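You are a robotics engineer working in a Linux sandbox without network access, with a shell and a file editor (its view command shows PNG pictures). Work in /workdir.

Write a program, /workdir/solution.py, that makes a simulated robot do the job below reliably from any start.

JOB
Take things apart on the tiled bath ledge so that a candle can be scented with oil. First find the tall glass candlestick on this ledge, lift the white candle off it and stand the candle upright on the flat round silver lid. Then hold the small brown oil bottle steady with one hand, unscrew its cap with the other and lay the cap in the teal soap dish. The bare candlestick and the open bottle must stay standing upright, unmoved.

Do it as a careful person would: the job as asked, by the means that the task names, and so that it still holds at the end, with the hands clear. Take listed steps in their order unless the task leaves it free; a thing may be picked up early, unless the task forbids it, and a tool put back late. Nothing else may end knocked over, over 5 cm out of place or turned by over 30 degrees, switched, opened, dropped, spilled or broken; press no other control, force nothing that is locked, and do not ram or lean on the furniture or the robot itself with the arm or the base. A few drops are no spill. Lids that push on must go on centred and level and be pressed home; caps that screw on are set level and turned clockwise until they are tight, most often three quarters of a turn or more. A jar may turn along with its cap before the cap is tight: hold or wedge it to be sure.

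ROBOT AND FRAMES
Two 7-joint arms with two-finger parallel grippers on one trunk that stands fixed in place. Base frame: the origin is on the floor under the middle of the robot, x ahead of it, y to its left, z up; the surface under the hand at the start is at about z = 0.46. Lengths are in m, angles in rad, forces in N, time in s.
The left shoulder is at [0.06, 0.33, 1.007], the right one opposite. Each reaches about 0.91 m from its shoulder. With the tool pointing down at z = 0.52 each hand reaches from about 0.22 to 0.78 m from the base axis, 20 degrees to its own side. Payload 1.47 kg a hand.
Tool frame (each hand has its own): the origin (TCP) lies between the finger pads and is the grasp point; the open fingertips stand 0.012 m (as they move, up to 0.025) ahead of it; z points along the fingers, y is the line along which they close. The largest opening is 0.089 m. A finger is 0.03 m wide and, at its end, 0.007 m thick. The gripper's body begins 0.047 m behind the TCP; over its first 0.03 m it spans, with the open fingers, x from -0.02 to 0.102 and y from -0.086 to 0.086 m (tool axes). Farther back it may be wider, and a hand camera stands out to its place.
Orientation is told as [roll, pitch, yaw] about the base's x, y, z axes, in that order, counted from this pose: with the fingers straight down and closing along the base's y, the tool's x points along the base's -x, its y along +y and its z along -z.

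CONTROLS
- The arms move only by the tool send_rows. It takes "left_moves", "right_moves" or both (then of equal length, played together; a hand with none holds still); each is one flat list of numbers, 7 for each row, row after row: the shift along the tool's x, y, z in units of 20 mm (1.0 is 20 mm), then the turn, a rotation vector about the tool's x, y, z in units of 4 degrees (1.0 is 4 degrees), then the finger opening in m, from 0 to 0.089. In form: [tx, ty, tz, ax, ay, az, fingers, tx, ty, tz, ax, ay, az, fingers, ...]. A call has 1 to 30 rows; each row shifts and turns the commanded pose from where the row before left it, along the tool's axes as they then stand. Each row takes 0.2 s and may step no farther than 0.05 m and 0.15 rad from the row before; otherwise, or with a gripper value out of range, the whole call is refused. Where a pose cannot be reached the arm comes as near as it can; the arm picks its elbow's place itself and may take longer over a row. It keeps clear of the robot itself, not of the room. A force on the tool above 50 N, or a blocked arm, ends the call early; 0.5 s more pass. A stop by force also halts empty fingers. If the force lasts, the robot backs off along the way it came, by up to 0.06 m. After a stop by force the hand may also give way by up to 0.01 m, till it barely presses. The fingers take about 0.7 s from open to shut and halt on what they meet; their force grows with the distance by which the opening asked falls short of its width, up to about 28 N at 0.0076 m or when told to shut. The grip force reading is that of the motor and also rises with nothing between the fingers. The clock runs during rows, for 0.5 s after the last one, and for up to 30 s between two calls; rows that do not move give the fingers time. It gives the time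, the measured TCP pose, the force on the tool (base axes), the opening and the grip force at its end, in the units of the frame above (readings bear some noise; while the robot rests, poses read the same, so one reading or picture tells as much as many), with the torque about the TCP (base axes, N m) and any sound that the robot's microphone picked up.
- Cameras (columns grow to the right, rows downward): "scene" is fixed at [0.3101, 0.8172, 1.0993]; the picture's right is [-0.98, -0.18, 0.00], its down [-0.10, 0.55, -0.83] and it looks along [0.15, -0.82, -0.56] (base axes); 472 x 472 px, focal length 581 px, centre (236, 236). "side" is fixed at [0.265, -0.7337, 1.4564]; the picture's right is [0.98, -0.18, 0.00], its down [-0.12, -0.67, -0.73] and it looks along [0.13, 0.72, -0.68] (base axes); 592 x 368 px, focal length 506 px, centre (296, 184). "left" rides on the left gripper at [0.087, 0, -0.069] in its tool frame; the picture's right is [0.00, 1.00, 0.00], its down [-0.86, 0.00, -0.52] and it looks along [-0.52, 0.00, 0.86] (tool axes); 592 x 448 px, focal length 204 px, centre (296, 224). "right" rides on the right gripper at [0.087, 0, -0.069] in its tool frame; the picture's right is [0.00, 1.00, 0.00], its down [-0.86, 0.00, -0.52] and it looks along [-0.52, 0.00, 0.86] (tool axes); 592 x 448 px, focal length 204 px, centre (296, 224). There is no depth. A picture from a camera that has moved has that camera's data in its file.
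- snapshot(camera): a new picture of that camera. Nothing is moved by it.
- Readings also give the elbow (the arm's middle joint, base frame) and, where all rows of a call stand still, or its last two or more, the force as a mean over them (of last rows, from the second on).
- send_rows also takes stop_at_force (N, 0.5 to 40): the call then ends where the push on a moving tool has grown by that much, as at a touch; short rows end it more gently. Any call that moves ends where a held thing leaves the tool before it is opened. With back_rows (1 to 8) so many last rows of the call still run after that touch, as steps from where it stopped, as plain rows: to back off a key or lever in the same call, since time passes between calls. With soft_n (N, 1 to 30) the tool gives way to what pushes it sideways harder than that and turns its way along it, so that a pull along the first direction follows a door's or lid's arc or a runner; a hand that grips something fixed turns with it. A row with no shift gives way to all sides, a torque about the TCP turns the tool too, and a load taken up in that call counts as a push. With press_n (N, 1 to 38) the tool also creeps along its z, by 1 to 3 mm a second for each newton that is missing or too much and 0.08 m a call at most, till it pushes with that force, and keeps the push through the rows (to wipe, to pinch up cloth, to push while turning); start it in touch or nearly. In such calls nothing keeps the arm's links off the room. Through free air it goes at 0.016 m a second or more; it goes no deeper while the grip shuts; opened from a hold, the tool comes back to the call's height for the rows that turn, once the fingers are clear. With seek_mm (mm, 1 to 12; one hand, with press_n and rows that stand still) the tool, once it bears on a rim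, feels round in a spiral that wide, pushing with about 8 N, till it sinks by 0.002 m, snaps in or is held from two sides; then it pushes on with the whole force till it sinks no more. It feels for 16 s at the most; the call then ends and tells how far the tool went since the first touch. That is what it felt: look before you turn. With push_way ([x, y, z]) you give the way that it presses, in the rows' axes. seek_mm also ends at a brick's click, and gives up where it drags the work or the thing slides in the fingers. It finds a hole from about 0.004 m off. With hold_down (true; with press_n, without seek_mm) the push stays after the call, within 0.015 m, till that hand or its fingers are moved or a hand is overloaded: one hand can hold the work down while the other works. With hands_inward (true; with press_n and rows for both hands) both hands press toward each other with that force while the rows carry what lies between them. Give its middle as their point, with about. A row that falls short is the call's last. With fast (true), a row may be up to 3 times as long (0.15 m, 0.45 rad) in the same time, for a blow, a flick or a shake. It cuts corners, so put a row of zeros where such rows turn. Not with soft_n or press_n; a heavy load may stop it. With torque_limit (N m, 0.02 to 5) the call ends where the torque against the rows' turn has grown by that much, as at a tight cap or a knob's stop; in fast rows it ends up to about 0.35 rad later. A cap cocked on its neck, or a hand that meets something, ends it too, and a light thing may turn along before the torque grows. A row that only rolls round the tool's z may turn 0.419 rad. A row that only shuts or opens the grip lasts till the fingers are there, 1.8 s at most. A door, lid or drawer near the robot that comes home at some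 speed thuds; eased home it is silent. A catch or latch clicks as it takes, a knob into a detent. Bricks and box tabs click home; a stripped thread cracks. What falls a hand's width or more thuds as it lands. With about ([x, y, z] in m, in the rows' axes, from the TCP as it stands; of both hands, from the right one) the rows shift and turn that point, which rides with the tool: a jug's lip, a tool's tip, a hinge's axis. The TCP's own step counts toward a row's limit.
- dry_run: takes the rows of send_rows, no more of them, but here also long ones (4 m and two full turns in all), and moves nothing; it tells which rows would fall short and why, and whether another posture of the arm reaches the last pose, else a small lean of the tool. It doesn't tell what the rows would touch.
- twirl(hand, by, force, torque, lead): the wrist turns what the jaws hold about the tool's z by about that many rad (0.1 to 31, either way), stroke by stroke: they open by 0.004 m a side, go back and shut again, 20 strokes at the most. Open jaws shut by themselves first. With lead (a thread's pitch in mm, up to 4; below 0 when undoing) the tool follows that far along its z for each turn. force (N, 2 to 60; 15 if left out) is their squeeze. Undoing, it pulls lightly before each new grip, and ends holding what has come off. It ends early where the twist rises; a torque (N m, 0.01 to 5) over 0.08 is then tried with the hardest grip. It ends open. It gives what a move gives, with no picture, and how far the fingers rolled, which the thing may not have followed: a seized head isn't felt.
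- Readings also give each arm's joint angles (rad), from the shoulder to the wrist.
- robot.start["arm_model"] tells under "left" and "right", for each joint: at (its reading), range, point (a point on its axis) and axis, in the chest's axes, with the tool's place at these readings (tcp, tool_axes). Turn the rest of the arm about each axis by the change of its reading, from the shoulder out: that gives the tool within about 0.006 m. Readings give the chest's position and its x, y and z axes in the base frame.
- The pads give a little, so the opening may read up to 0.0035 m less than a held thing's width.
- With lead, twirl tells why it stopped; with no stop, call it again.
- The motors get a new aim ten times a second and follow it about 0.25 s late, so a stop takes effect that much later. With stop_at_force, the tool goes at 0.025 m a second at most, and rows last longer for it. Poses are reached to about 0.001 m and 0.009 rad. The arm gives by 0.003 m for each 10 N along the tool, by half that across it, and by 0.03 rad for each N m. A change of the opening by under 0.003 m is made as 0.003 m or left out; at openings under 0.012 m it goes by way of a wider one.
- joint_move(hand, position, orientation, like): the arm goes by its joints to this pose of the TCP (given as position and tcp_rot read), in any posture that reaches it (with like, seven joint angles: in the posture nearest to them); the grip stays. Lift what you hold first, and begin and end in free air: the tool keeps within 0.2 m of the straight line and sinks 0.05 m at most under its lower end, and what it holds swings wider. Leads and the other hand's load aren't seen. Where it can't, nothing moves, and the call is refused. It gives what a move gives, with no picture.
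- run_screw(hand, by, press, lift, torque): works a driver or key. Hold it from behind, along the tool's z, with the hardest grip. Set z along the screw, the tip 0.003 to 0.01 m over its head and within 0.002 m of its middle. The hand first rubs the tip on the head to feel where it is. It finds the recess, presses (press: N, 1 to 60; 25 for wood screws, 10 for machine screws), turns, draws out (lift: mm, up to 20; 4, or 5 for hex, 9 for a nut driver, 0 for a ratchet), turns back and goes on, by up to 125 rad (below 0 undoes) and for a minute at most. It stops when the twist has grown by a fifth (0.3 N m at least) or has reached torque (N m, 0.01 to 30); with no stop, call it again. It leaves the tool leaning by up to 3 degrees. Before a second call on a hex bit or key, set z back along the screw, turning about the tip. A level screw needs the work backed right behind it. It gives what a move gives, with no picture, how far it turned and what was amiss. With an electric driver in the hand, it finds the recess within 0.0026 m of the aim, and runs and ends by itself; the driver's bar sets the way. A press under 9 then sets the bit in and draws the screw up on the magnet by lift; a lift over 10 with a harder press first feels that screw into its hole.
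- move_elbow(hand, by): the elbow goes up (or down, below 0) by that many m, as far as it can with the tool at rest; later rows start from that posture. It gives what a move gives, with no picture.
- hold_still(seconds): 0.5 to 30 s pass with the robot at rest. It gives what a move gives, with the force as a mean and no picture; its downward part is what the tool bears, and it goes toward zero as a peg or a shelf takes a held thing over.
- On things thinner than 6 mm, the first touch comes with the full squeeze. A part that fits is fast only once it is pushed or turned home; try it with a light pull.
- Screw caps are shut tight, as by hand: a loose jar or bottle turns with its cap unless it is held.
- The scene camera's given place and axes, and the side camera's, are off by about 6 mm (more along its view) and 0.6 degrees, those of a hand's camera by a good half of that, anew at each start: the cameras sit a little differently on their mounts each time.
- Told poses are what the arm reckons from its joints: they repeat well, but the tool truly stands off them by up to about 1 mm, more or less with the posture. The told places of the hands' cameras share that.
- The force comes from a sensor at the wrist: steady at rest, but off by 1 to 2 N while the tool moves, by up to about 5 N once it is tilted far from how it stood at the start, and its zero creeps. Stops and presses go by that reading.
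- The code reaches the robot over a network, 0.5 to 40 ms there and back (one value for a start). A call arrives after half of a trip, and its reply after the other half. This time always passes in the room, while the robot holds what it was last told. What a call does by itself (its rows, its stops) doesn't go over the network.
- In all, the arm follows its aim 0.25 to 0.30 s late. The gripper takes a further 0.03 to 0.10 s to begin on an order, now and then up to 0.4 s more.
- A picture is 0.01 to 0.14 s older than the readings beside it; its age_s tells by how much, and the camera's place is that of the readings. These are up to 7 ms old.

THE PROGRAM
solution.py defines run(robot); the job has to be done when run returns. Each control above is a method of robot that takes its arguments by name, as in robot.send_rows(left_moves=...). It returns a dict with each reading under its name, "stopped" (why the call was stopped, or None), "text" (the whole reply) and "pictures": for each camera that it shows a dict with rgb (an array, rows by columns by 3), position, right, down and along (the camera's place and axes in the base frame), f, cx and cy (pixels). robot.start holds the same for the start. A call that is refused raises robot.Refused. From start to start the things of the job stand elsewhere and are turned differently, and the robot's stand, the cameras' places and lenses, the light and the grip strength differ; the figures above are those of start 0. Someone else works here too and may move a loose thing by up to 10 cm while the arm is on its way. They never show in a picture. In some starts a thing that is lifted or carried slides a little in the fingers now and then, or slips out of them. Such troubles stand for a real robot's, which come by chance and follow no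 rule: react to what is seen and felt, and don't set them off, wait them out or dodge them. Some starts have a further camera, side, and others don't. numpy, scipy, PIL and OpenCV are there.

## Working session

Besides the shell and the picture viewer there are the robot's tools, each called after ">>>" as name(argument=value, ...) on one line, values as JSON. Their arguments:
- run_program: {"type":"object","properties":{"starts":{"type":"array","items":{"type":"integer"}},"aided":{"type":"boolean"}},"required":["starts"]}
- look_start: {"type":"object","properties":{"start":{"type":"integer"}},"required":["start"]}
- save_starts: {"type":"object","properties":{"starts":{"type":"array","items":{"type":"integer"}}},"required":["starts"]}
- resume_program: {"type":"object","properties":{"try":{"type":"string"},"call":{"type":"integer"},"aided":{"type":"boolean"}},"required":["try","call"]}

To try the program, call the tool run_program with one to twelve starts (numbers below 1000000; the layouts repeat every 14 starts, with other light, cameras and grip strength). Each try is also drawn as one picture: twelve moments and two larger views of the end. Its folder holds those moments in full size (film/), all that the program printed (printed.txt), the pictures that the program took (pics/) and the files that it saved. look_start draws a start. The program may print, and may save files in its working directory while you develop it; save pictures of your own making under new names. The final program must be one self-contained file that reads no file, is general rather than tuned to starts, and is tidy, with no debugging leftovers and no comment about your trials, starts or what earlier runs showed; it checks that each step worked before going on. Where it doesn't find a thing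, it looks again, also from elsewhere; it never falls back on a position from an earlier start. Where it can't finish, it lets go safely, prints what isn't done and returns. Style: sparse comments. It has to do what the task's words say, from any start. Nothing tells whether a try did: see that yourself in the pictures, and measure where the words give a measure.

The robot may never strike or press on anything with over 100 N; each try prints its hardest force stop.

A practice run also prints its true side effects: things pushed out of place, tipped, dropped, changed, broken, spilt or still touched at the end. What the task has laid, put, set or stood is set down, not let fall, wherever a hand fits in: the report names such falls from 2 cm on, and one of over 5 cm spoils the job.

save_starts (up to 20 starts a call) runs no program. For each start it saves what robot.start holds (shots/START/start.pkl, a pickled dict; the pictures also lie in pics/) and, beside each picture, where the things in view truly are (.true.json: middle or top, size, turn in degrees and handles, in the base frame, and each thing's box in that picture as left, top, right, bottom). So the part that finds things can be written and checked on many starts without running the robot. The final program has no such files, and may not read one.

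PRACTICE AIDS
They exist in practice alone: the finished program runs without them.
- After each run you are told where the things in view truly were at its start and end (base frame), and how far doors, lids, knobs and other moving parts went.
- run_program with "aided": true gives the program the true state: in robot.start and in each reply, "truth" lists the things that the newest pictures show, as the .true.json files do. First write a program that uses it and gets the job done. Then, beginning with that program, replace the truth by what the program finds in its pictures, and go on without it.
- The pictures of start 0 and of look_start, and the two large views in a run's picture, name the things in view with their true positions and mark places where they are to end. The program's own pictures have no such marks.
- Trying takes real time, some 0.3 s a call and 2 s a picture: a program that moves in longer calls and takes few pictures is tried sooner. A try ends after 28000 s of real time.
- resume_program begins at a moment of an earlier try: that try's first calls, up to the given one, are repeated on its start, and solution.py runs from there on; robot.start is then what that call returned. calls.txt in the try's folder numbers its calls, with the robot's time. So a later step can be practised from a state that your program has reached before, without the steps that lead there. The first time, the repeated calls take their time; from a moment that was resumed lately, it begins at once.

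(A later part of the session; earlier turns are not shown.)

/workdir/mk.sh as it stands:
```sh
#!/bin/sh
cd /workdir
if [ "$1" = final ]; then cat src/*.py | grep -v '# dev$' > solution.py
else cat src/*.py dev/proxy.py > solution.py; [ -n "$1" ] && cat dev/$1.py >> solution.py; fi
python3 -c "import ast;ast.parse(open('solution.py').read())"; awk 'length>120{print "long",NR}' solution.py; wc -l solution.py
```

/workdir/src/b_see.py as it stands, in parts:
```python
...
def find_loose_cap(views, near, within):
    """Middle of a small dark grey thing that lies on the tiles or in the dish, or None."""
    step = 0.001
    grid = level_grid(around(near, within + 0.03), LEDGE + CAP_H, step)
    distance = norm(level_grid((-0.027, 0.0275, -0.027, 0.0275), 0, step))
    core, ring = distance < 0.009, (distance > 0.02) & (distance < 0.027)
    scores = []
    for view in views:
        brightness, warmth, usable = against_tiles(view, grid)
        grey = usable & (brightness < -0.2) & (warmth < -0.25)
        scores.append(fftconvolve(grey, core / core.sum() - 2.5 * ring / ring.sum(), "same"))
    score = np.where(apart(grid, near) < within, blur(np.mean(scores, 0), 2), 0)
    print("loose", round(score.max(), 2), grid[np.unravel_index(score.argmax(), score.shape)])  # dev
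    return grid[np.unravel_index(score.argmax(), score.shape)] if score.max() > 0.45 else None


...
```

```bash
cd /workdir && cat src/e_job.py; cat dev/fake.py dev/proxy.py
```

```text
# ---------------------------------------------------------------- the job

SURVEY = [pose(0.56, 0.20, 0.86, -135, 90), pose(0.60, 0.02, 1.00, -100, 70), pose(0.44, 0.24, 1.00, -15, 50),
          pose(0.47, 0.03, 0.94, 5, 55), pose(0.62, 0.12, 0.84, -40, 90)]
SURVEY_POSTURE = [0.25, 0.3, 0.0, 2.0, 0.0, 0.85, -2.1]
LEFT_REST, LEFT_POSTURE = pose(0.52, 0.34, ABOVE_ALL, -10, 90), [0.5, 0.3, -0.6, 2.2, 0.3, 0.9, -0.3]
RIGHT_ASIDE, RIGHT_POSTURE = pose(0.60, -0.20, 1.0, 10, -10), [0.45, 0.2, 0.1, 2.2, -2.85, 0.9, 2.85]
VIEW_SHIFTS = np.array([[0, 0, 0], [-0.04, 0.05, 0.03], [0.04, 0.02, 0.06], [0, -0.04, 0.02], [0.03, 0.06, 0]])
SEARCH = 0.2


class Load(NamedTuple):
    """What the left hand carries, how it was taken, and its outline in tool axes."""
    name: str
    width: float
    dip: float
    outline: list


class Job:
    def __init__(self, robot):
        self.left, self.right = Arm(robot, "left"), Arm(robot, "right")
        self.mishaps = Trouble, robot.Refused
        self.room = Room()
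        self.mount = np.zeros(6)
        self.load = None
        self.unscrewed = False

    def persist(self, step, look_again):
        """Tries a step; after a mishap the hand backs off, looks again from a new place and starts over."""
        for shift in [None, *VIEW_SHIFTS]:
            try:
                if shift is not None:
                    self.withdraw()
                    look_again(shift)
                return step()
            except self.mishaps as mishap:
                print("Mishap:", mishap)  # dev
                last = mishap
        raise last

    def look(self):
        picture = self.left.picture()
        self.feel()
        return View(picture, self.left.width, self.mount, self.load.outline if self.load else [])

    def views_of(self, place, shift):
        left, views = self.left, []
        for azimuth, aside in ((5, -0.07), (-25, 0), (-55, 0.07)):
            offset = shift + aside * heading(65) - 0.08 * heading(azimuth)
            left.glide(left.pose.lifted(ABOVE_ALL), Pose(at_height(place, ABOVE_ALL + 0.02) + offset, azimuth, 70))
            views.append(self.look())
        return views

    def survey(self):
        left, room = self.left, self.room
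        self.right.move(self.right.pose.lifted(1.0), pose(0.52, -0.40, 1.05, -180, 90))
        left.move(left.pose.lifted(0.9))
        for shift in VIEW_SHIFTS[:3]:
            left.swing(SURVEY[0].moved(shift), SURVEY_POSTURE)
            views = [self.look()]
            for p in SURVEY[1:]:
                left.glide(p.moved(shift))
                views.append(self.look())
            self.mount = calibrate(views)
            for name, z in (("candle", STICK_TOP + CANDLE_H), ("lid", LID_TOP), ("bottle", CAP_TOP),
                            ("dish", DISH_FLOOR), ("jar", WAX_TOP)):
                room.find(name, views, z=z)
            room.vanity = find_vanity(views) or room.vanity
            missing = [name for name in ("candle", "lid", "bottle", "dish", "vanity") if getattr(room, name) is None]
            if not missing:
                return
            self.stand_by()
        raise Trouble("did not find the " + " or the ".join(missing))

    # ------------------------------------------------------------ handling

    def feel(self):
        if self.load and self.left.width < 0.6 * self.load.width:
            name, self.load = self.load.name, None
            raise Trouble(f"the {name} slipped out of the fingers")

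    def carry(self, *poses, stride=0.025):
        arrived = self.left.glide(*poses, stride=stride)
        if not arrived:
            self.left.rest()
        self.feel()
        if not arrived:
            raise Trouble(f"the hand with the {self.load.name} did not get where it should")

    def set_down(self, p):
        left = self.left
        left.glide(p.moved(0.014 * UP), stride=0.004, stop_at_force=4)
        self.feel()
        left.glide(p.moved(-0.02 * UP), stride=0.0012, stop_at_force=3)
        self.feel()
        print("touch", left.stopped and left.stopped[:16], left.position - p.position, left.force)  # dev
        if not left.stopped:
            raise Trouble(f"felt nothing under the {self.load.name}")
        left.release()
        self.load = None

    def stand_by(self):
        """Takes the left arm to its rest, in the posture that leaves its wrist the most room."""
        left = self.left
        left.glide(left.pose.lifted(ABOVE_ALL - 0.02))
        left.glide(left.pose._replace(position=LEFT_REST.position))
        left.swing(LEFT_REST, LEFT_POSTURE)

    def withdraw(self):
        left = self.left
        if left.shut and not self.load:
            left.release()
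        if STICK_TOP < left.position[2] < VANITY_TOP and apart(left.position, self.room.stick) < 0.1:
            left.glide(left.pose.back(STANDOFF), stride=0.015)
        left.glide(left.pose.lifted(ABOVE_ALL - 0.02), stride=0.02)
        if not self.load:
            self.stand_by()

    def free_bottle(self):
        right = self.right
        if apart(right.position, self.room.bottle) < 0.04 and right.position[2] < CAP_TOP:
            right.release()
            right.move(right.pose.back(0.06), stride=0.015)

    def retire_right(self):
        self.free_bottle()
        if self.right.position[2] < 0.9:
            self.right.move(self.right.pose.lifted(0.76), RIGHT_READY, stride=0.03)
        self.right.glide(RIGHT_ASIDE)

    # ------------------------------------------------------------ the candle

    def take_candle(self):
        left, room = self.left, self.room
        left.opening = CANDLE_OPENING
        p = plan_candle(room, left)
        left.move(p.back(STANDOFF).lifted(ABOVE_ALL), p.back(STANDOFF))
        for standoff in (STANDOFF / 2, 0):
            room.expect("candle", [self.look()])
            p = candle_grasp(room.candle, p.azimuth, p.dip)
            left.move(p.back(standoff), stride=0.015)
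        if abs(left.grip() - 2 * CANDLE_R) > 0.008:
            raise Trouble("the fingers did not close on the candle")
        rim = CANDLE_R * np.array([heading(a) for a in range(0, 360, 20)])
        outline = np.concatenate([rim + UP * (CANDLE_H - CANDLE_GRIP), rim - UP * CANDLE_GRIP]) @ p.axes
        self.load = Load("candle", left.width, p.dip, [outline])
        self.carry(p.moved(0.015 * UP), stride=0.008)
        self.carry(left.pose.back(0.08))

    def set_candle(self):
        left, room = self.left, self.room
        far, near, p = plan_lid(room, left, self.load.dip)
        self.carry(left.pose.lifted(CANDLE_TRAVEL), near.lifted(CANDLE_TRAVEL), far)
        room.expect("lid", [self.look()])
        self.carry(near)
        room.expect("lid", [self.look()])
        p = candle_grasp(room.lid + UP * CANDLE_H, p.azimuth, p.dip)
        self.carry(p.moved(HOVER * UP))
        self.set_down(p)
        room.candle = room.lid + UP * CANDLE_H
        left.move(p.back(0.09), stride=0.015)
        views = [self.look()]
        room.expect("candle", views, 0.02)
        room.expect("lid", views)
        if not room.candle_on_lid():
            raise Trouble("the candle does not stand squarely on the lid")
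        self.stand_by()

    def move_candle(self):
        if not self.load and not self.room.candle_on_lid():
            self.take_candle()
        if self.load:
            self.set_candle()

    def seek_candle(self, shift):
        room = self.room
        if self.load:
            views = self.views_of(room.lid, shift)
            room.expect("lid", views, SEARCH)
        else:
            views = self.views_of((room.candle + room.lid) / 2, shift)
            room.find("lid", views, SEARCH)
            if not any(room.find("candle", views, z=base + CANDLE_H) for base in (STICK_TOP, LEDGE)):
                raise Trouble("the candle is not to be seen standing")
            if room.candle[2] < STICK_TOP and apart(room.candle, room.lid) < LID_R:
                room.find("candle", views, 0.02, LID_TOP + CANDLE_H)
        for name in ("bottle", "dish"):
            room.find(name, views, SEARCH)

    # ------------------------------------------------------------ the bottle and its cap

    def hold_bottle(self):
        """Closes the right hand on the bottle, and gives the left hand's dip and stroke for the cap."""
        left, right, room = self.left, self.right, self.room
        left.glide(Pose(at_height(room.bottle, 0.74) + 0.16 * heading(100), 0, 90))
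        room.expect("bottle", [self.look()])
        azimuth, *stroke = plan_bottle(room, left, right)
        ready = bottle_grasp(room.bottle, azimuth).back(0.06)
        right.opening = BOTTLE_OPENING
        right.move(RIGHT_READY, ready.lifted(0.76), ready, stride=0.03)
        left.move(Pose(at_height(room.bottle, 0.68) + 0.04 * heading(azimuth + 30), azimuth + 15, 90))
        room.expect("bottle", [self.look()])
        right.move(bottle_grasp(room.bottle, azimuth), stride=0.012)
        if abs(right.grip() - 2 * BOTTLE_R) > 0.004:
            raise Trouble("the fingers did not close on the bottle")
        return stroke

    def cap_lifts_off(self):
        """Pulls lightly at the cap, and lifts it clear if the thread has let it go."""
        left, seat, forces = self.left, self.left.pose, []
        for lift in (0.0015, 0.004):
            left.move(seat.moved(lift * UP))
            forces.append(left.rest()[2])
        print("pull", np.round(forces, 1), left.width)  # dev
        if forces[1] - forces[0] > -1.2:
            self.unscrewed = True
            lifted = left.glide(seat.moved(0.035 * UP), stride=0.004, stop_at_force=4)
            left.rest()
            if left.width < CAP_R:
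                raise Trouble("the cap slipped out of the fingers")
            if lifted:
                return True
        left.move(seat)
        return False

    def open_bottle(self, dip, first, last):
        left, room = self.left, self.room
        left.opening = CAP_OPENING
        p = cap_grasp(room.bottle, first, dip)
        left.move(p.back(0.1), p.back(0.045), stride=0.02)
        room.find("bottle", [self.look()], 0.006)
        left.move(cap_grasp(room.bottle, first, dip), stride=0.01, stop_at_force=8)
        turned = 0

        def at(azimuth, turned):
            return cap_grasp(room.bottle + UP * THREAD_LEAD * min(turned, 330) / 360, azimuth, dip)

        while turned < 900 and last - first >= 15:
            way_back = [at(a, turned) for a in range(last, first - 1, -5) if a <= left.pose.azimuth]
            if not (left.glide(*way_back) and left.glide(at(first, turned))):
                first += 5
                continue
            if abs(left.grip() - 2 * CAP_R) > 0.003:
                raise Trouble("the fingers did not close on the cap")
            whole = left.glide(*[at(a, turned + a - first) for a in range(first + 5, last + 1, 5)])
            turned += left.pose.azimuth - first
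            if not whole:
                last -= 5
            elif self.cap_lifts_off():
                self.load = Load("cap", left.width, dip, [])
                return
            left.release()
        raise Trouble("the cap did not come off")

    def pick_up_cap(self):
        left, room = self.left, self.room
        left.opening = LOOSE_CAP_OPENING
        grasps = [cap_grasp(room.loose_cap, azimuth, 90) for azimuth in range(-90, 121, 15)]
        p = plan_from_above(room, left, grasps, left.opening, "the loose cap")
        left.move(p.lifted(ABOVE_ALL), p.moved(0.07 * UP))
        room.loose_cap = find_loose_cap([self.look()], room.loose_cap, 0.015)
        if room.loose_cap is None:
            raise Trouble("lost sight of the cap")
        p = cap_grasp(room.loose_cap, p.azimuth, p.dip)
        left.move(p.moved(0.03 * UP), stride=0.01)
        left.glide(p, stride=0.004, stop_at_force=4)
        if not 0.014 < left.grip() < 0.032:
            raise Trouble("the fingers did not close on the cap")
        self.load = Load("cap", left.width, p.dip, [])

    def lay_cap(self):
        left, room = self.left, self.room
        self.free_bottle()
        p = plan_dish(room, left, self.right, self.load.dip)
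        self.carry(left.pose.lifted(CAP_TRAVEL), p.lifted(CAP_TRAVEL))
        room.expect("dish", [self.look()])
        p = cap_grasp(room.dish + UP * CAP_H, p.azimuth, p.dip)
        self.carry(p.moved(HOVER * UP))
        if not shows_dish(self.look(), room.dish, room.dish_azimuth):
            raise Trouble("lost sight of the dish")
        self.set_down(p)
        left.move(left.pose.lifted(CAP_TRAVEL), stride=0.02)
        room.loose_cap = find_loose_cap([self.look()], room.dish, 0.06)
        if not room.cap_in_dish():
            raise Trouble("the cap is not to be seen in the dish")

    def move_cap(self):
        if not self.load and self.room.loose_cap is None:
            self.open_bottle(*self.hold_bottle())
        elif not self.load and not self.room.cap_in_dish():
            self.pick_up_cap()
        if self.load:
            self.lay_cap()

    def seek_cap(self, shift):
        room = self.room
        if self.load:
            room.expect("dish", self.views_of(room.dish, shift), SEARCH)
            return
        self.retire_right()
        middle = (room.bottle + room.dish) / 2
        views = self.views_of(middle, shift)
        for name in ("dish", "lid", "candle"):
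            room.find(name, views, SEARCH)
        room.loose_cap = find_loose_cap(views, middle, 0.3) if self.unscrewed else None
        if room.loose_cap is None:
            room.expect("bottle", views, 0.01 if self.unscrewed else SEARCH)

    # ------------------------------------------------------------ the steps

    def candle_step(self):
        self.persist(self.move_candle, self.seek_candle)

    def cap_step(self):
        if apart(self.left.position, LEFT_REST.position) > 0.01:
            self.stand_by()
        self.right.move(pose(0.52, -0.15, 1.0, -180, 90))
        self.right.swing(RIGHT_READY, RIGHT_POSTURE)
        self.persist(self.move_cap, self.seek_cap)

    def review(self):
        """Takes both hands away and looks whether everything still is as it should be."""
        room = self.room
        self.withdraw()
        self.retire_right()
        for shift in VIEW_SHIFTS[:3]:
            views = self.views_of((room.lid + room.bottle + room.dish) / 3, shift)
            seen = {name: room.find(name, views, SEARCH) for name in ("candle", "lid", "dish")}
            room.loose_cap = find_loose_cap(views, room.dish, 0.06)
            checks = {"the candle on the lid": seen["candle"] and room.candle_on_lid(),
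                      "the cap in the dish": room.cap_in_dish(),
                      "the open bottle in its place": all(shows_open_bottle(view, room.bottle) for view in views)}
            if all(checks.values()):
                return
        raise Trouble("did not see " + " or ".join(what for what, holds in checks.items() if not holds))

    def let_go(self):
        """Sets down on free tiles what is still in the fingers, and takes both hands away."""
        left, room = self.left, self.room
        with suppress(*self.mishaps):
            if self.load:
                grasp, height = (candle_grasp, CANDLE_H) if self.load.name == "candle" else (cap_grasp, CAP_H)
                middle = (room.lid + room.bottle) / 2
                spots = [at_height(middle + share * (room.stick - middle), LEDGE) for share in (0.2, 0.3, 0.4, 0.5)]
                poses = [grasp(spot + UP * height, azimuth, self.load.dip) for spot in spots
                         for azimuth in range(-90, 91, 15) if room.gap(spot[None]) > CANDLE_R + 0.01]
                p = plan_from_above(room, left, poses, left.opening, "a free spot")
                self.withdraw()
                self.carry(p.lifted(ABOVE_ALL), p.moved(HOVER * UP))
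                self.set_down(p)
        with suppress(*self.mishaps):
            self.withdraw()
        with suppress(*self.mishaps):
            if self.right.position[2] < 0.9:
                self.retire_right()


def run(robot):
    job = Job(robot)
    steps = [(job.survey, "find the things"), (job.candle_step, "stand the candle on the lid"),
             (job.cap_step, "unscrew the cap and lay it in the dish"), (job.review, "make sure of the result")]
    for done, (step, _) in enumerate(steps):
        try:
            step()
        except job.mishaps as mishap:
            if done:
                job.let_go()
            print(f"Not done: {'; '.join(what for _, what in steps[done:])} ({mishap}).")
            return


import os as _os, re as _re
_m = _re.search(r"start(\d+)", _os.getcwd())
_S = int(_m.group(1)) if _m else 0
_K = _S // 1400
_b.print("scenario", _K)
_survey, _carry, _n = Job.survey, Job.carry, {}
def _fake_survey(self):
    _survey(self)
    r, g = self.room, np.random.default_rng(_S)
    if _K == 1:
        r.candle = r.stick = r.candle + 0.05 * heading(g.uniform(100, 200))
        r.lid = r.lid + 0.07 * heading(g.uniform(60, 140))
        r.bottle = r.bottle + 0.08 * heading(g.uniform(0, 360))
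        r.dish = r.dish + 0.09 * heading(g.uniform(0, 130))
    if _K == 2: r.lid = r.lid + 0.08 * heading(g.uniform(60, 140))
def _nudge(self):
    if _K == 2 and not _n.get("b"): _n["b"] = 1; self.room.bottle = self.room.bottle + 0.08 * heading(_S * 50 % 360)
    if _K == 2 and not _n.get("d"): _n["d"] = 1; self.room.dish = self.room.dish + 0.09 * heading(_S * 50 % 130)
    _cap_step(self)
_cap_step = Job.cap_step
def _fake_carry(self, *poses, **k):
    name = self.load.name
    _n[name] = _n.get(name, 0) + 1
    def drop():
        self.left.release(); self.left.rest(); self.left.move(self.left.pose.moved(UP * 0.0)); 
        if name == "cap" or _K != 3: self.left.move(self.left.pose.moved(UP * 0.05)); self.left.grip()
        else: self.left.move(self.left.pose.back(0.06)); self.left.grip()
    if _K == 3 and name == "candle" and _n[name] == 2: drop(); self.feel()
    if _K == 3 and name == "cap" and _n[name] == 1:
        self.left.move(self.left.pose.moved((self.room.dish - self.room.bottle) * [0.4, 0.4, 0])); drop(); self.feel()
    if _K == 4 and name == "candle" and _n[name] == 4:
        self.left.move(poses[0].moved(-0.04 * UP), stop_at_force=4) if 0 else self.left.glide(poses[0].moved(-0.035 * UP), stop_at_force=4); drop(); self.feel()
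    if _K == 4 and name == "cap" and _n[name] == 1: drop(); self.feel()
    if _K == 5 and name == "candle" and _n[name] == 3:
        self.left.move(self.left.pose.lifted(0.72), Pose((self.left.position + poses[1].position) / 2, poses[1].azimuth, poses[1].dip).lifted(0.72)); drop(); self.feel()
    if _K == 6 and name == "candle" and _n[name] == 3: Room.expect = _fail
    if _K == 7 and name == "cap": Room.expect = _fail
    _carry(self, *poses, **k)
def _fail(self, name, *a): raise Trouble("faked loss of " + name)
Job.survey, Job.carry, Job.cap_step = _fake_survey, _fake_carry, _nudge


import pickle as _pk
_run = run
class _Proxy:
    def __init__(s, r):
        s.r, s.start, s.Refused, s.log = r, r.start, r.Refused, [("start", {}, {k: v for k, v in r.start.items() if k != "pictures"})]
    def __getattr__(s, name):
        def call(**k):
            try:
                o = getattr(s.r, name)(**k)
            except s.Refused as e:
                s.log.append((name, k, {"refused": str(e)})); raise
            s.log.append((name, k, dict(o)))
            return o
        return call
import builtins as _b
_dbg = []
def print(*a):
    _dbg.append(' '.join(map(str, a)))
    if str(a[0]).startswith(('Not done','Mishap')): _b.print(*a)
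def run(robot):
    np.set_printoptions(precision=4, suppress=True)
    p = _Proxy(robot)
    try:
        _run(p)
    finally:
        _pk.dump(p.log, open("log.pkl", "wb")); open("dbg.txt", "w").write("\n".join(_dbg) + "\n")
```

```bash
cd /workdir && sed -i 's/if score.max() > 0.45 else None/if score.max() > 0.65 else None/' src/b_see.py && ./mk.sh fake && ls runs | tail -5 && cat show.py
```

```text
long 1086
long 1141
long 1144
1149 solution.py
015_start1400
015_start206
015_start2803
015_start4207
015_start5608
import sys,pickle,numpy as np,cv2
def log(d): return pickle.load(open(f'/workdir/runs/{d}/log.pkl','rb'))
def table(d,a=0,b=999,side=None):
    for i,(n,k,o) in enumerate(log(d)):
        if not a<=i<=b or n=='dry_run': continue
        if 'refused' in o: print(i,n,o); continue
        if n=='snapshot': print(i,'snap',k['camera']); continue
        h=side or ('right' if 'right_moves' in k or k.get('hand')=='right' else 'left')
        print(i,n[:4],h[0],o['clock'],o[h+'_position'],'w',o[h+'_gripper_width'],o[h+'_finger_force'],'F',o[h+'_force'],'q',np.round(o[h+'_joint angles'],1).tolist(),(o['stopped'] or '')[:50])
def moves(d):
    last={}
    for i,(n,k,o) in enumerate(log(d)):
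        for t in o.get('truth') or []:
            c=np.array(t.get('centre',t.get('top',[0,0,9])))
            if c[2]>.76 or 'rose' in t['name'] or 'leaf' in t['name'] or 'drawer' in t['name']: continue
            if t['name'] in last and np.linalg.norm(c-last[t['name']])>.004: print(i,n,o.get('clock'),t['name'],last[t['name']],'->',c,'tcp',o.get('left_position'))
            if t['name'] not in last or np.linalg.norm(c-last[t['name']])>.004: last[t['name']]=c
def sheet(d,idx=None,cols=4,scale=.6,out='o.png',crop=None):
    ims=[]
    for i,(n,k,o) in enumerate(log(d)):
        if n=='snapshot' and (idx is None or i in idx):
            im=np.array(o['pictures'][k['camera']]['rgb'],np.uint8)
            if crop: im=im[crop[0]:crop[1],crop[2]:crop[3]]
            im=cv2.resize(im,None,fx=scale,fy=scale,interpolation=cv2.INTER_AREA if scale<1 else cv2.INTER_CUBIC); cv2.putText(im,str(i),(4,18),0,.6,(255,255,0),2); ims.append(im)
    while len(ims)%cols: ims.append(ims[0]*0)
    cv2.imwrite(out,np.vstack([np.hstack(ims[i:i+cols]) for i in range(0,len(ims),cols)])[...,::-1])
if __name__=='__main__': exec(sys.argv[1])
```

>>> run_program(starts=[4207,7001,8402,9803], aided=true)

```text
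start 4207: the program ran to its end; ended at 278 s after 201 calls; force stops 0; side effects: none; picture: runs/016_start4207/film.png
truly, at the start (base frame, m): pillar candle middle [0.597, -0.068, 0.666], turned -56.0 degrees; candle lid middle [0.693, 0.156, 0.466], turned -45.0 degrees; oil dropper bottle middle [0.544, 0.106, 0.5], turned -45.0 degrees; soap on dish top [0.694, 0.419, 0.47], turned 138.0 degrees; tall glass candlestick middle [0.597, -0.068, 0.548], turned -56.0 degrees; silk rose middle [0.724, -0.023, 0.559], turned -45.0 degrees; lid middle [0.544, 0.106, 0.534], turned -45.0 degrees; leaf sprig middle [0.776, 0.013, 0.57], turned -45.0 degrees; silk rose middle [0.798, -0.073, 0.553], turned -45.0 degrees; silk rose middle [0.812, 0.039, 0.56], turned -45.0 degrees; lid middle [0.728, -0.445, 0.848], turned -125.0 degrees; clay mask jar middle [0.728, -0.445, 0.825], turned -125.0 degrees; first table drawer middle [0.51, -0.485, 0.682], slid to 0.0 (shut 0.0, open 0.34)
truly, at the end (base frame, m): pillar candle middle [0.692, 0.156, 0.503], turned -43.0 degrees; candle lid middle [0.693, 0.156, 0.466], turned -45.0 degrees; oil dropper bottle middle [0.545, 0.104, 0.5], turned -47.0 degrees; soap on dish top [0.694, 0.419, 0.47], turned 138.0 degrees; tall glass candlestick middle [0.597, -0.067, 0.548], turned -56.0 degrees; lid middle [0.728, -0.445, 0.848], turned -125.0 degrees; clay mask jar middle [0.728, -0.445, 0.825], turned -125.0 degrees; hand towel middle [0.942, -0.308, 0.986], its own corners [[1.004, -0.229, 0.828], [0.854, -0.362, 0.831], [0.884, -0.389, 0.829], [1.025, -0.247, 0.836]], 9% lying open; lid middle [0.696, 0.417, 0.478], turned -73.0 degrees; soap dish middle [0.694, 0.419, 0.472], turned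 138.0 degrees; leaf sprig middle [0.875, 0.122, 0.563], turned -45.0 degrees; silk rose middle [0.897, 0.159, 0.548], turned -45.0 degrees; silk rose middle [0.845, 0.098, 0.551], turned -45.0 degrees
truly, parts that move: first table drawer slides from 0 (shut) to 340 (open) mm: 0 at the start, 0 to 0 on the way, 0 at the end
scenario 3
Mishap: the candle slipped out of the fingers
Mishap: the cap slipped out of the fingers

start 7001: the program ran to its end; ended at 149 s after 110 calls; force stops 0; side effects: pillar near tipped; pillar near was dropped, not set down; picture: runs/016_start7001/film.png
truly, at the start (base frame, m): pillar candle middle [0.604, -0.116, 0.666], turned -149.0 degrees; candle lid middle [0.693, 0.156, 0.466], turned -45.0 degrees; oil dropper bottle middle [0.544, 0.106, 0.5], turned -45.0 degrees; soap on dish top [0.722, 0.362, 0.47], turned -100.0 degrees; tall glass candlestick middle [0.604, -0.116, 0.548], turned -149.0 degrees; silk rose middle [0.724, -0.023, 0.559], turned -45.0 degrees; leaf sprig middle [0.776, 0.013, 0.57], turned -45.0 degrees; silk rose middle [0.798, -0.073, 0.553], turned -45.0 degrees; lid middle [0.728, -0.445, 0.848], turned -125.0 degrees; clay mask jar middle [0.728, -0.445, 0.825], turned -125.0 degrees; silk rose middle [0.812, 0.039, 0.56], turned -45.0 degrees; lid middle [0.544, 0.106, 0.534], turned -45.0 degrees; hand towel middle [0.942, -0.308, 0.986], its own corners [[1.004, -0.229, 0.828], [0.854, -0.362, 0.831], [0.884, -0.389, 0.829], [1.025, -0.247, 0.836]], 9% lying open; first table drawer middle [0.51, -0.485, 0.682], slid to 0.0 (shut 0.0, open 0.34); silk rose middle [0.845, 0.098, 0.551], turned -45.0 degrees; leaf sprig middle [0.875, 0.122, 0.563], turned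 -45.0 degrees
truly, at the end (base frame, m): pillar candle middle [0.653, 0.02, 0.487], turned -172.0 degrees; candle lid middle [0.693, 0.156, 0.466], turned -45.0 degrees; oil dropper bottle middle [0.544, 0.106, 0.5], turned -45.0 degrees; soap on dish top [0.722, 0.362, 0.47], turned -100.0 degrees; tall glass candlestick middle [0.604, -0.116, 0.548], turned -149.0 degrees; lid middle [0.728, -0.445, 0.848], turned -125.0 degrees; clay mask jar middle [0.728, -0.445, 0.825], turned -125.0 degrees; stylus middle [0.611, -0.582, 0.805], turned -37.0 degrees; makeup brush middle [0.711, -0.548, 0.816], turned -41.0 degrees; first table drawer middle [0.51, -0.485, 0.682], slid to 0.0 (shut 0.0, open 0.34); lid middle [0.544, 0.106, 0.534], turned -45.0 degrees; tablet middle [0.499, -0.739, 0.805], turned -137.0 degrees; soap dish middle [0.722, 0.362, 0.472], turned -100.0 degrees; hand towel middle [0.942, -0.308, 0.986], its own corners [[1.004, -0.229, 0.828], [0.854, -0.362, 0.831], [0.884, -0.389, 0.829], [1.025, -0.247, 0.836]], 9% lying open
truly, parts that move: first table drawer slides from 0 (shut) to 340 (open) mm: 0 at the start, 0 to 0 on the way, 0 at the end
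scenario 5
Mishap: the candle slipped out of the fingers
Mishap: the candle is not to be seen standing
Mishap: the candle is not to be seen standing
Mishap: the candle is not to be seen standing
Mishap: the candle is not to be seen standing
Mishap: lost sight of the candle
Not done: stand the candle on the lid; unscrew the cap and lay it in the dish; make sure of the result (lost sight of the candle).

start 8402: the program ran to its end; ended at 129 s after 92 calls; force stops 0; side effects: none; picture: runs/016_start8402/film.png
truly, at the start (base frame, m): pillar candle middle [0.648, -0.153, 0.666], turned 89.0 degrees; candle lid middle [0.693, 0.156, 0.466], turned -45.0 degrees; oil dropper bottle middle [0.544, 0.106, 0.5], turned -45.0 degrees; soap on dish top [0.571, 0.255, 0.47], turned -146.0 degrees; tall glass candlestick middle [0.648, -0.153, 0.548], turned 89.0 degrees; lid middle [0.544, 0.106, 0.534], turned -45.0 degrees; lid middle [0.728, -0.445, 0.848], turned -125.0 degrees; clay mask jar middle [0.728, -0.445, 0.825], turned -125.0 degrees; first table drawer middle [0.509, -0.486, 0.682], slid to 0.0 (shut 0.0, open 0.34); silk rose middle [0.724, -0.024, 0.559], turned -45.0 degrees; leaf sprig middle [0.776, 0.013, 0.57], turned -45.0 degrees; soap dish middle [0.571, 0.255, 0.472], turned -146.0 degrees; silk rose middle [0.798, -0.073, 0.553], turned -45.0 degrees
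truly, at the end (base frame, m): pillar candle middle [0.636, -0.008, 0.491], turned -176.0 degrees; candle lid middle [0.693, 0.156, 0.466], turned -45.0 degrees; oil dropper bottle middle [0.544, 0.106, 0.5], turned -45.0 degrees; soap on dish top [0.571, 0.255, 0.47], turned -146.0 degrees; tall glass candlestick middle [0.648, -0.153, 0.548], turned 89.0 degrees; lid middle [0.728, -0.445, 0.848], turned -125.0 degrees; clay mask jar middle [0.728, -0.445, 0.825], turned -125.0 degrees; stylus middle [0.611, -0.582, 0.805], turned -37.0 degrees; makeup brush middle [0.711, -0.548, 0.816], turned -41.0 degrees; first table drawer middle [0.509, -0.486, 0.682], slid to 0.0 (shut 0.0, open 0.34); lid middle [0.544, 0.106, 0.534], turned -45.0 degrees; soap dish middle [0.571, 0.255, 0.472], turned -146.0 degrees; jar candle middle [0.705, 0.388, 0.499], turned 21.0 degrees; tablet middle [0.499, -0.739, 0.805], turned -137.0 degrees; hand towel middle [0.942, -0.308, 0.986], its own corners [[1.004, -0.23, 0.828], [0.854, -0.362, 0.831], [0.884, -0.39, 0.829], [1.025, -0.248, 0.836]], 9% lying open
truly, parts that move: first table drawer slides from 0 (shut) to 340 (open) mm: 0 at the start, 0 to 0 on the way, 0 at the end
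scenario 6
Mishap: faked loss of lid
Mishap: faked loss of lid
Mishap: faked loss of lid
Mishap: faked loss of lid
Mishap: faked loss of lid
Mishap: faked loss of lid
Not done: stand the candle on the lid; unscrew the cap and lay it in the dish; make sure of the result (faked loss of lid).

start 9803: the program ran to its end; ended at 250 s after 180 calls; force stops 0; side effects: none; picture: runs/016_start9803/film.png
truly, at the start (base frame, m): pillar candle middle [0.518, -0.035, 0.666], turned -147.0 degrees; candle lid middle [0.693, 0.156, 0.466], turned -45.0 degrees; oil dropper bottle middle [0.544, 0.106, 0.5], turned -45.0 degrees; soap on dish top [0.636, 0.291, 0.47], turned 152.0 degrees; tall glass candlestick middle [0.518, -0.035, 0.548], turned -146.0 degrees; lid middle [0.544, 0.106, 0.534], turned -45.0 degrees; silk rose middle [0.724, -0.024, 0.559], turned -45.0 degrees; soap dish middle [0.636, 0.291, 0.472], turned 152.0 degrees; leaf sprig middle [0.776, 0.013, 0.57], turned -45.0 degrees; lid middle [0.728, -0.445, 0.848], turned -125.0 degrees; clay mask jar middle [0.728, -0.445, 0.825], turned -125.0 degrees; first table drawer middle [0.509, -0.486, 0.682], slid to 0.0 (shut 0.0, open 0.34); silk rose middle [0.798, -0.073, 0.553], turned -45.0 degrees; leaf sprig middle [0.875, 0.121, 0.563], turned -45.0 degrees; silk rose middle [0.845, 0.098, 0.551], turned -45.0 degrees
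truly, at the end (base frame, m): pillar candle middle [0.694, 0.156, 0.503], turned -141.0 degrees; candle lid middle [0.693, 0.156, 0.466], turned -45.0 degrees; oil dropper bottle middle [0.544, 0.106, 0.5], turned -46.0 degrees; soap on dish top [0.636, 0.291, 0.47], turned 152.0 degrees; tall glass candlestick middle [0.518, -0.035, 0.548], turned -146.0 degrees; lid middle [0.728, -0.445, 0.848], turned -125.0 degrees; clay mask jar middle [0.728, -0.445, 0.825], turned -125.0 degrees; hand towel middle [0.942, -0.308, 0.986], its own corners [[1.004, -0.23, 0.828], [0.854, -0.362, 0.831], [0.884, -0.39, 0.829], [1.025, -0.248, 0.836]], 9% lying open; soap dish middle [0.636, 0.291, 0.472], turned 152.0 degrees; makeup brush middle [0.711, -0.548, 0.816], turned -41.0 degrees; first table drawer middle [0.509, -0.486, 0.682], slid to 0.0 (shut 0.0, open 0.34); lid middle [0.6, 0.099, 0.469], turned -170.0 degrees
truly, parts that move: first table drawer slides from 0 (shut) to 340 (open) mm: 0 at the start, 0 to 0 on the way, 0 at the end
scenario 7
Mishap: faked loss of dish
Mishap: faked loss of dish
Mishap: faked loss of dish
Mishap: faked loss of dish
Mishap: faked loss of dish
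Mishap: faked loss of dish
Not done: unscrew the cap and lay it in the dish; make sure of the result (faked loss of dish).
```

```bash
cd /workdir && grep -n "0.65" src/b_see.py && ./mk.sh && ls runs | tail -4
```

```text
278:    return grid[np.unravel_index(score.argmax(), score.shape)] if score.max() > 0.65 else None
long 1086
1107 solution.py
016_start4207
016_start7001
016_start8402
016_start9803
```

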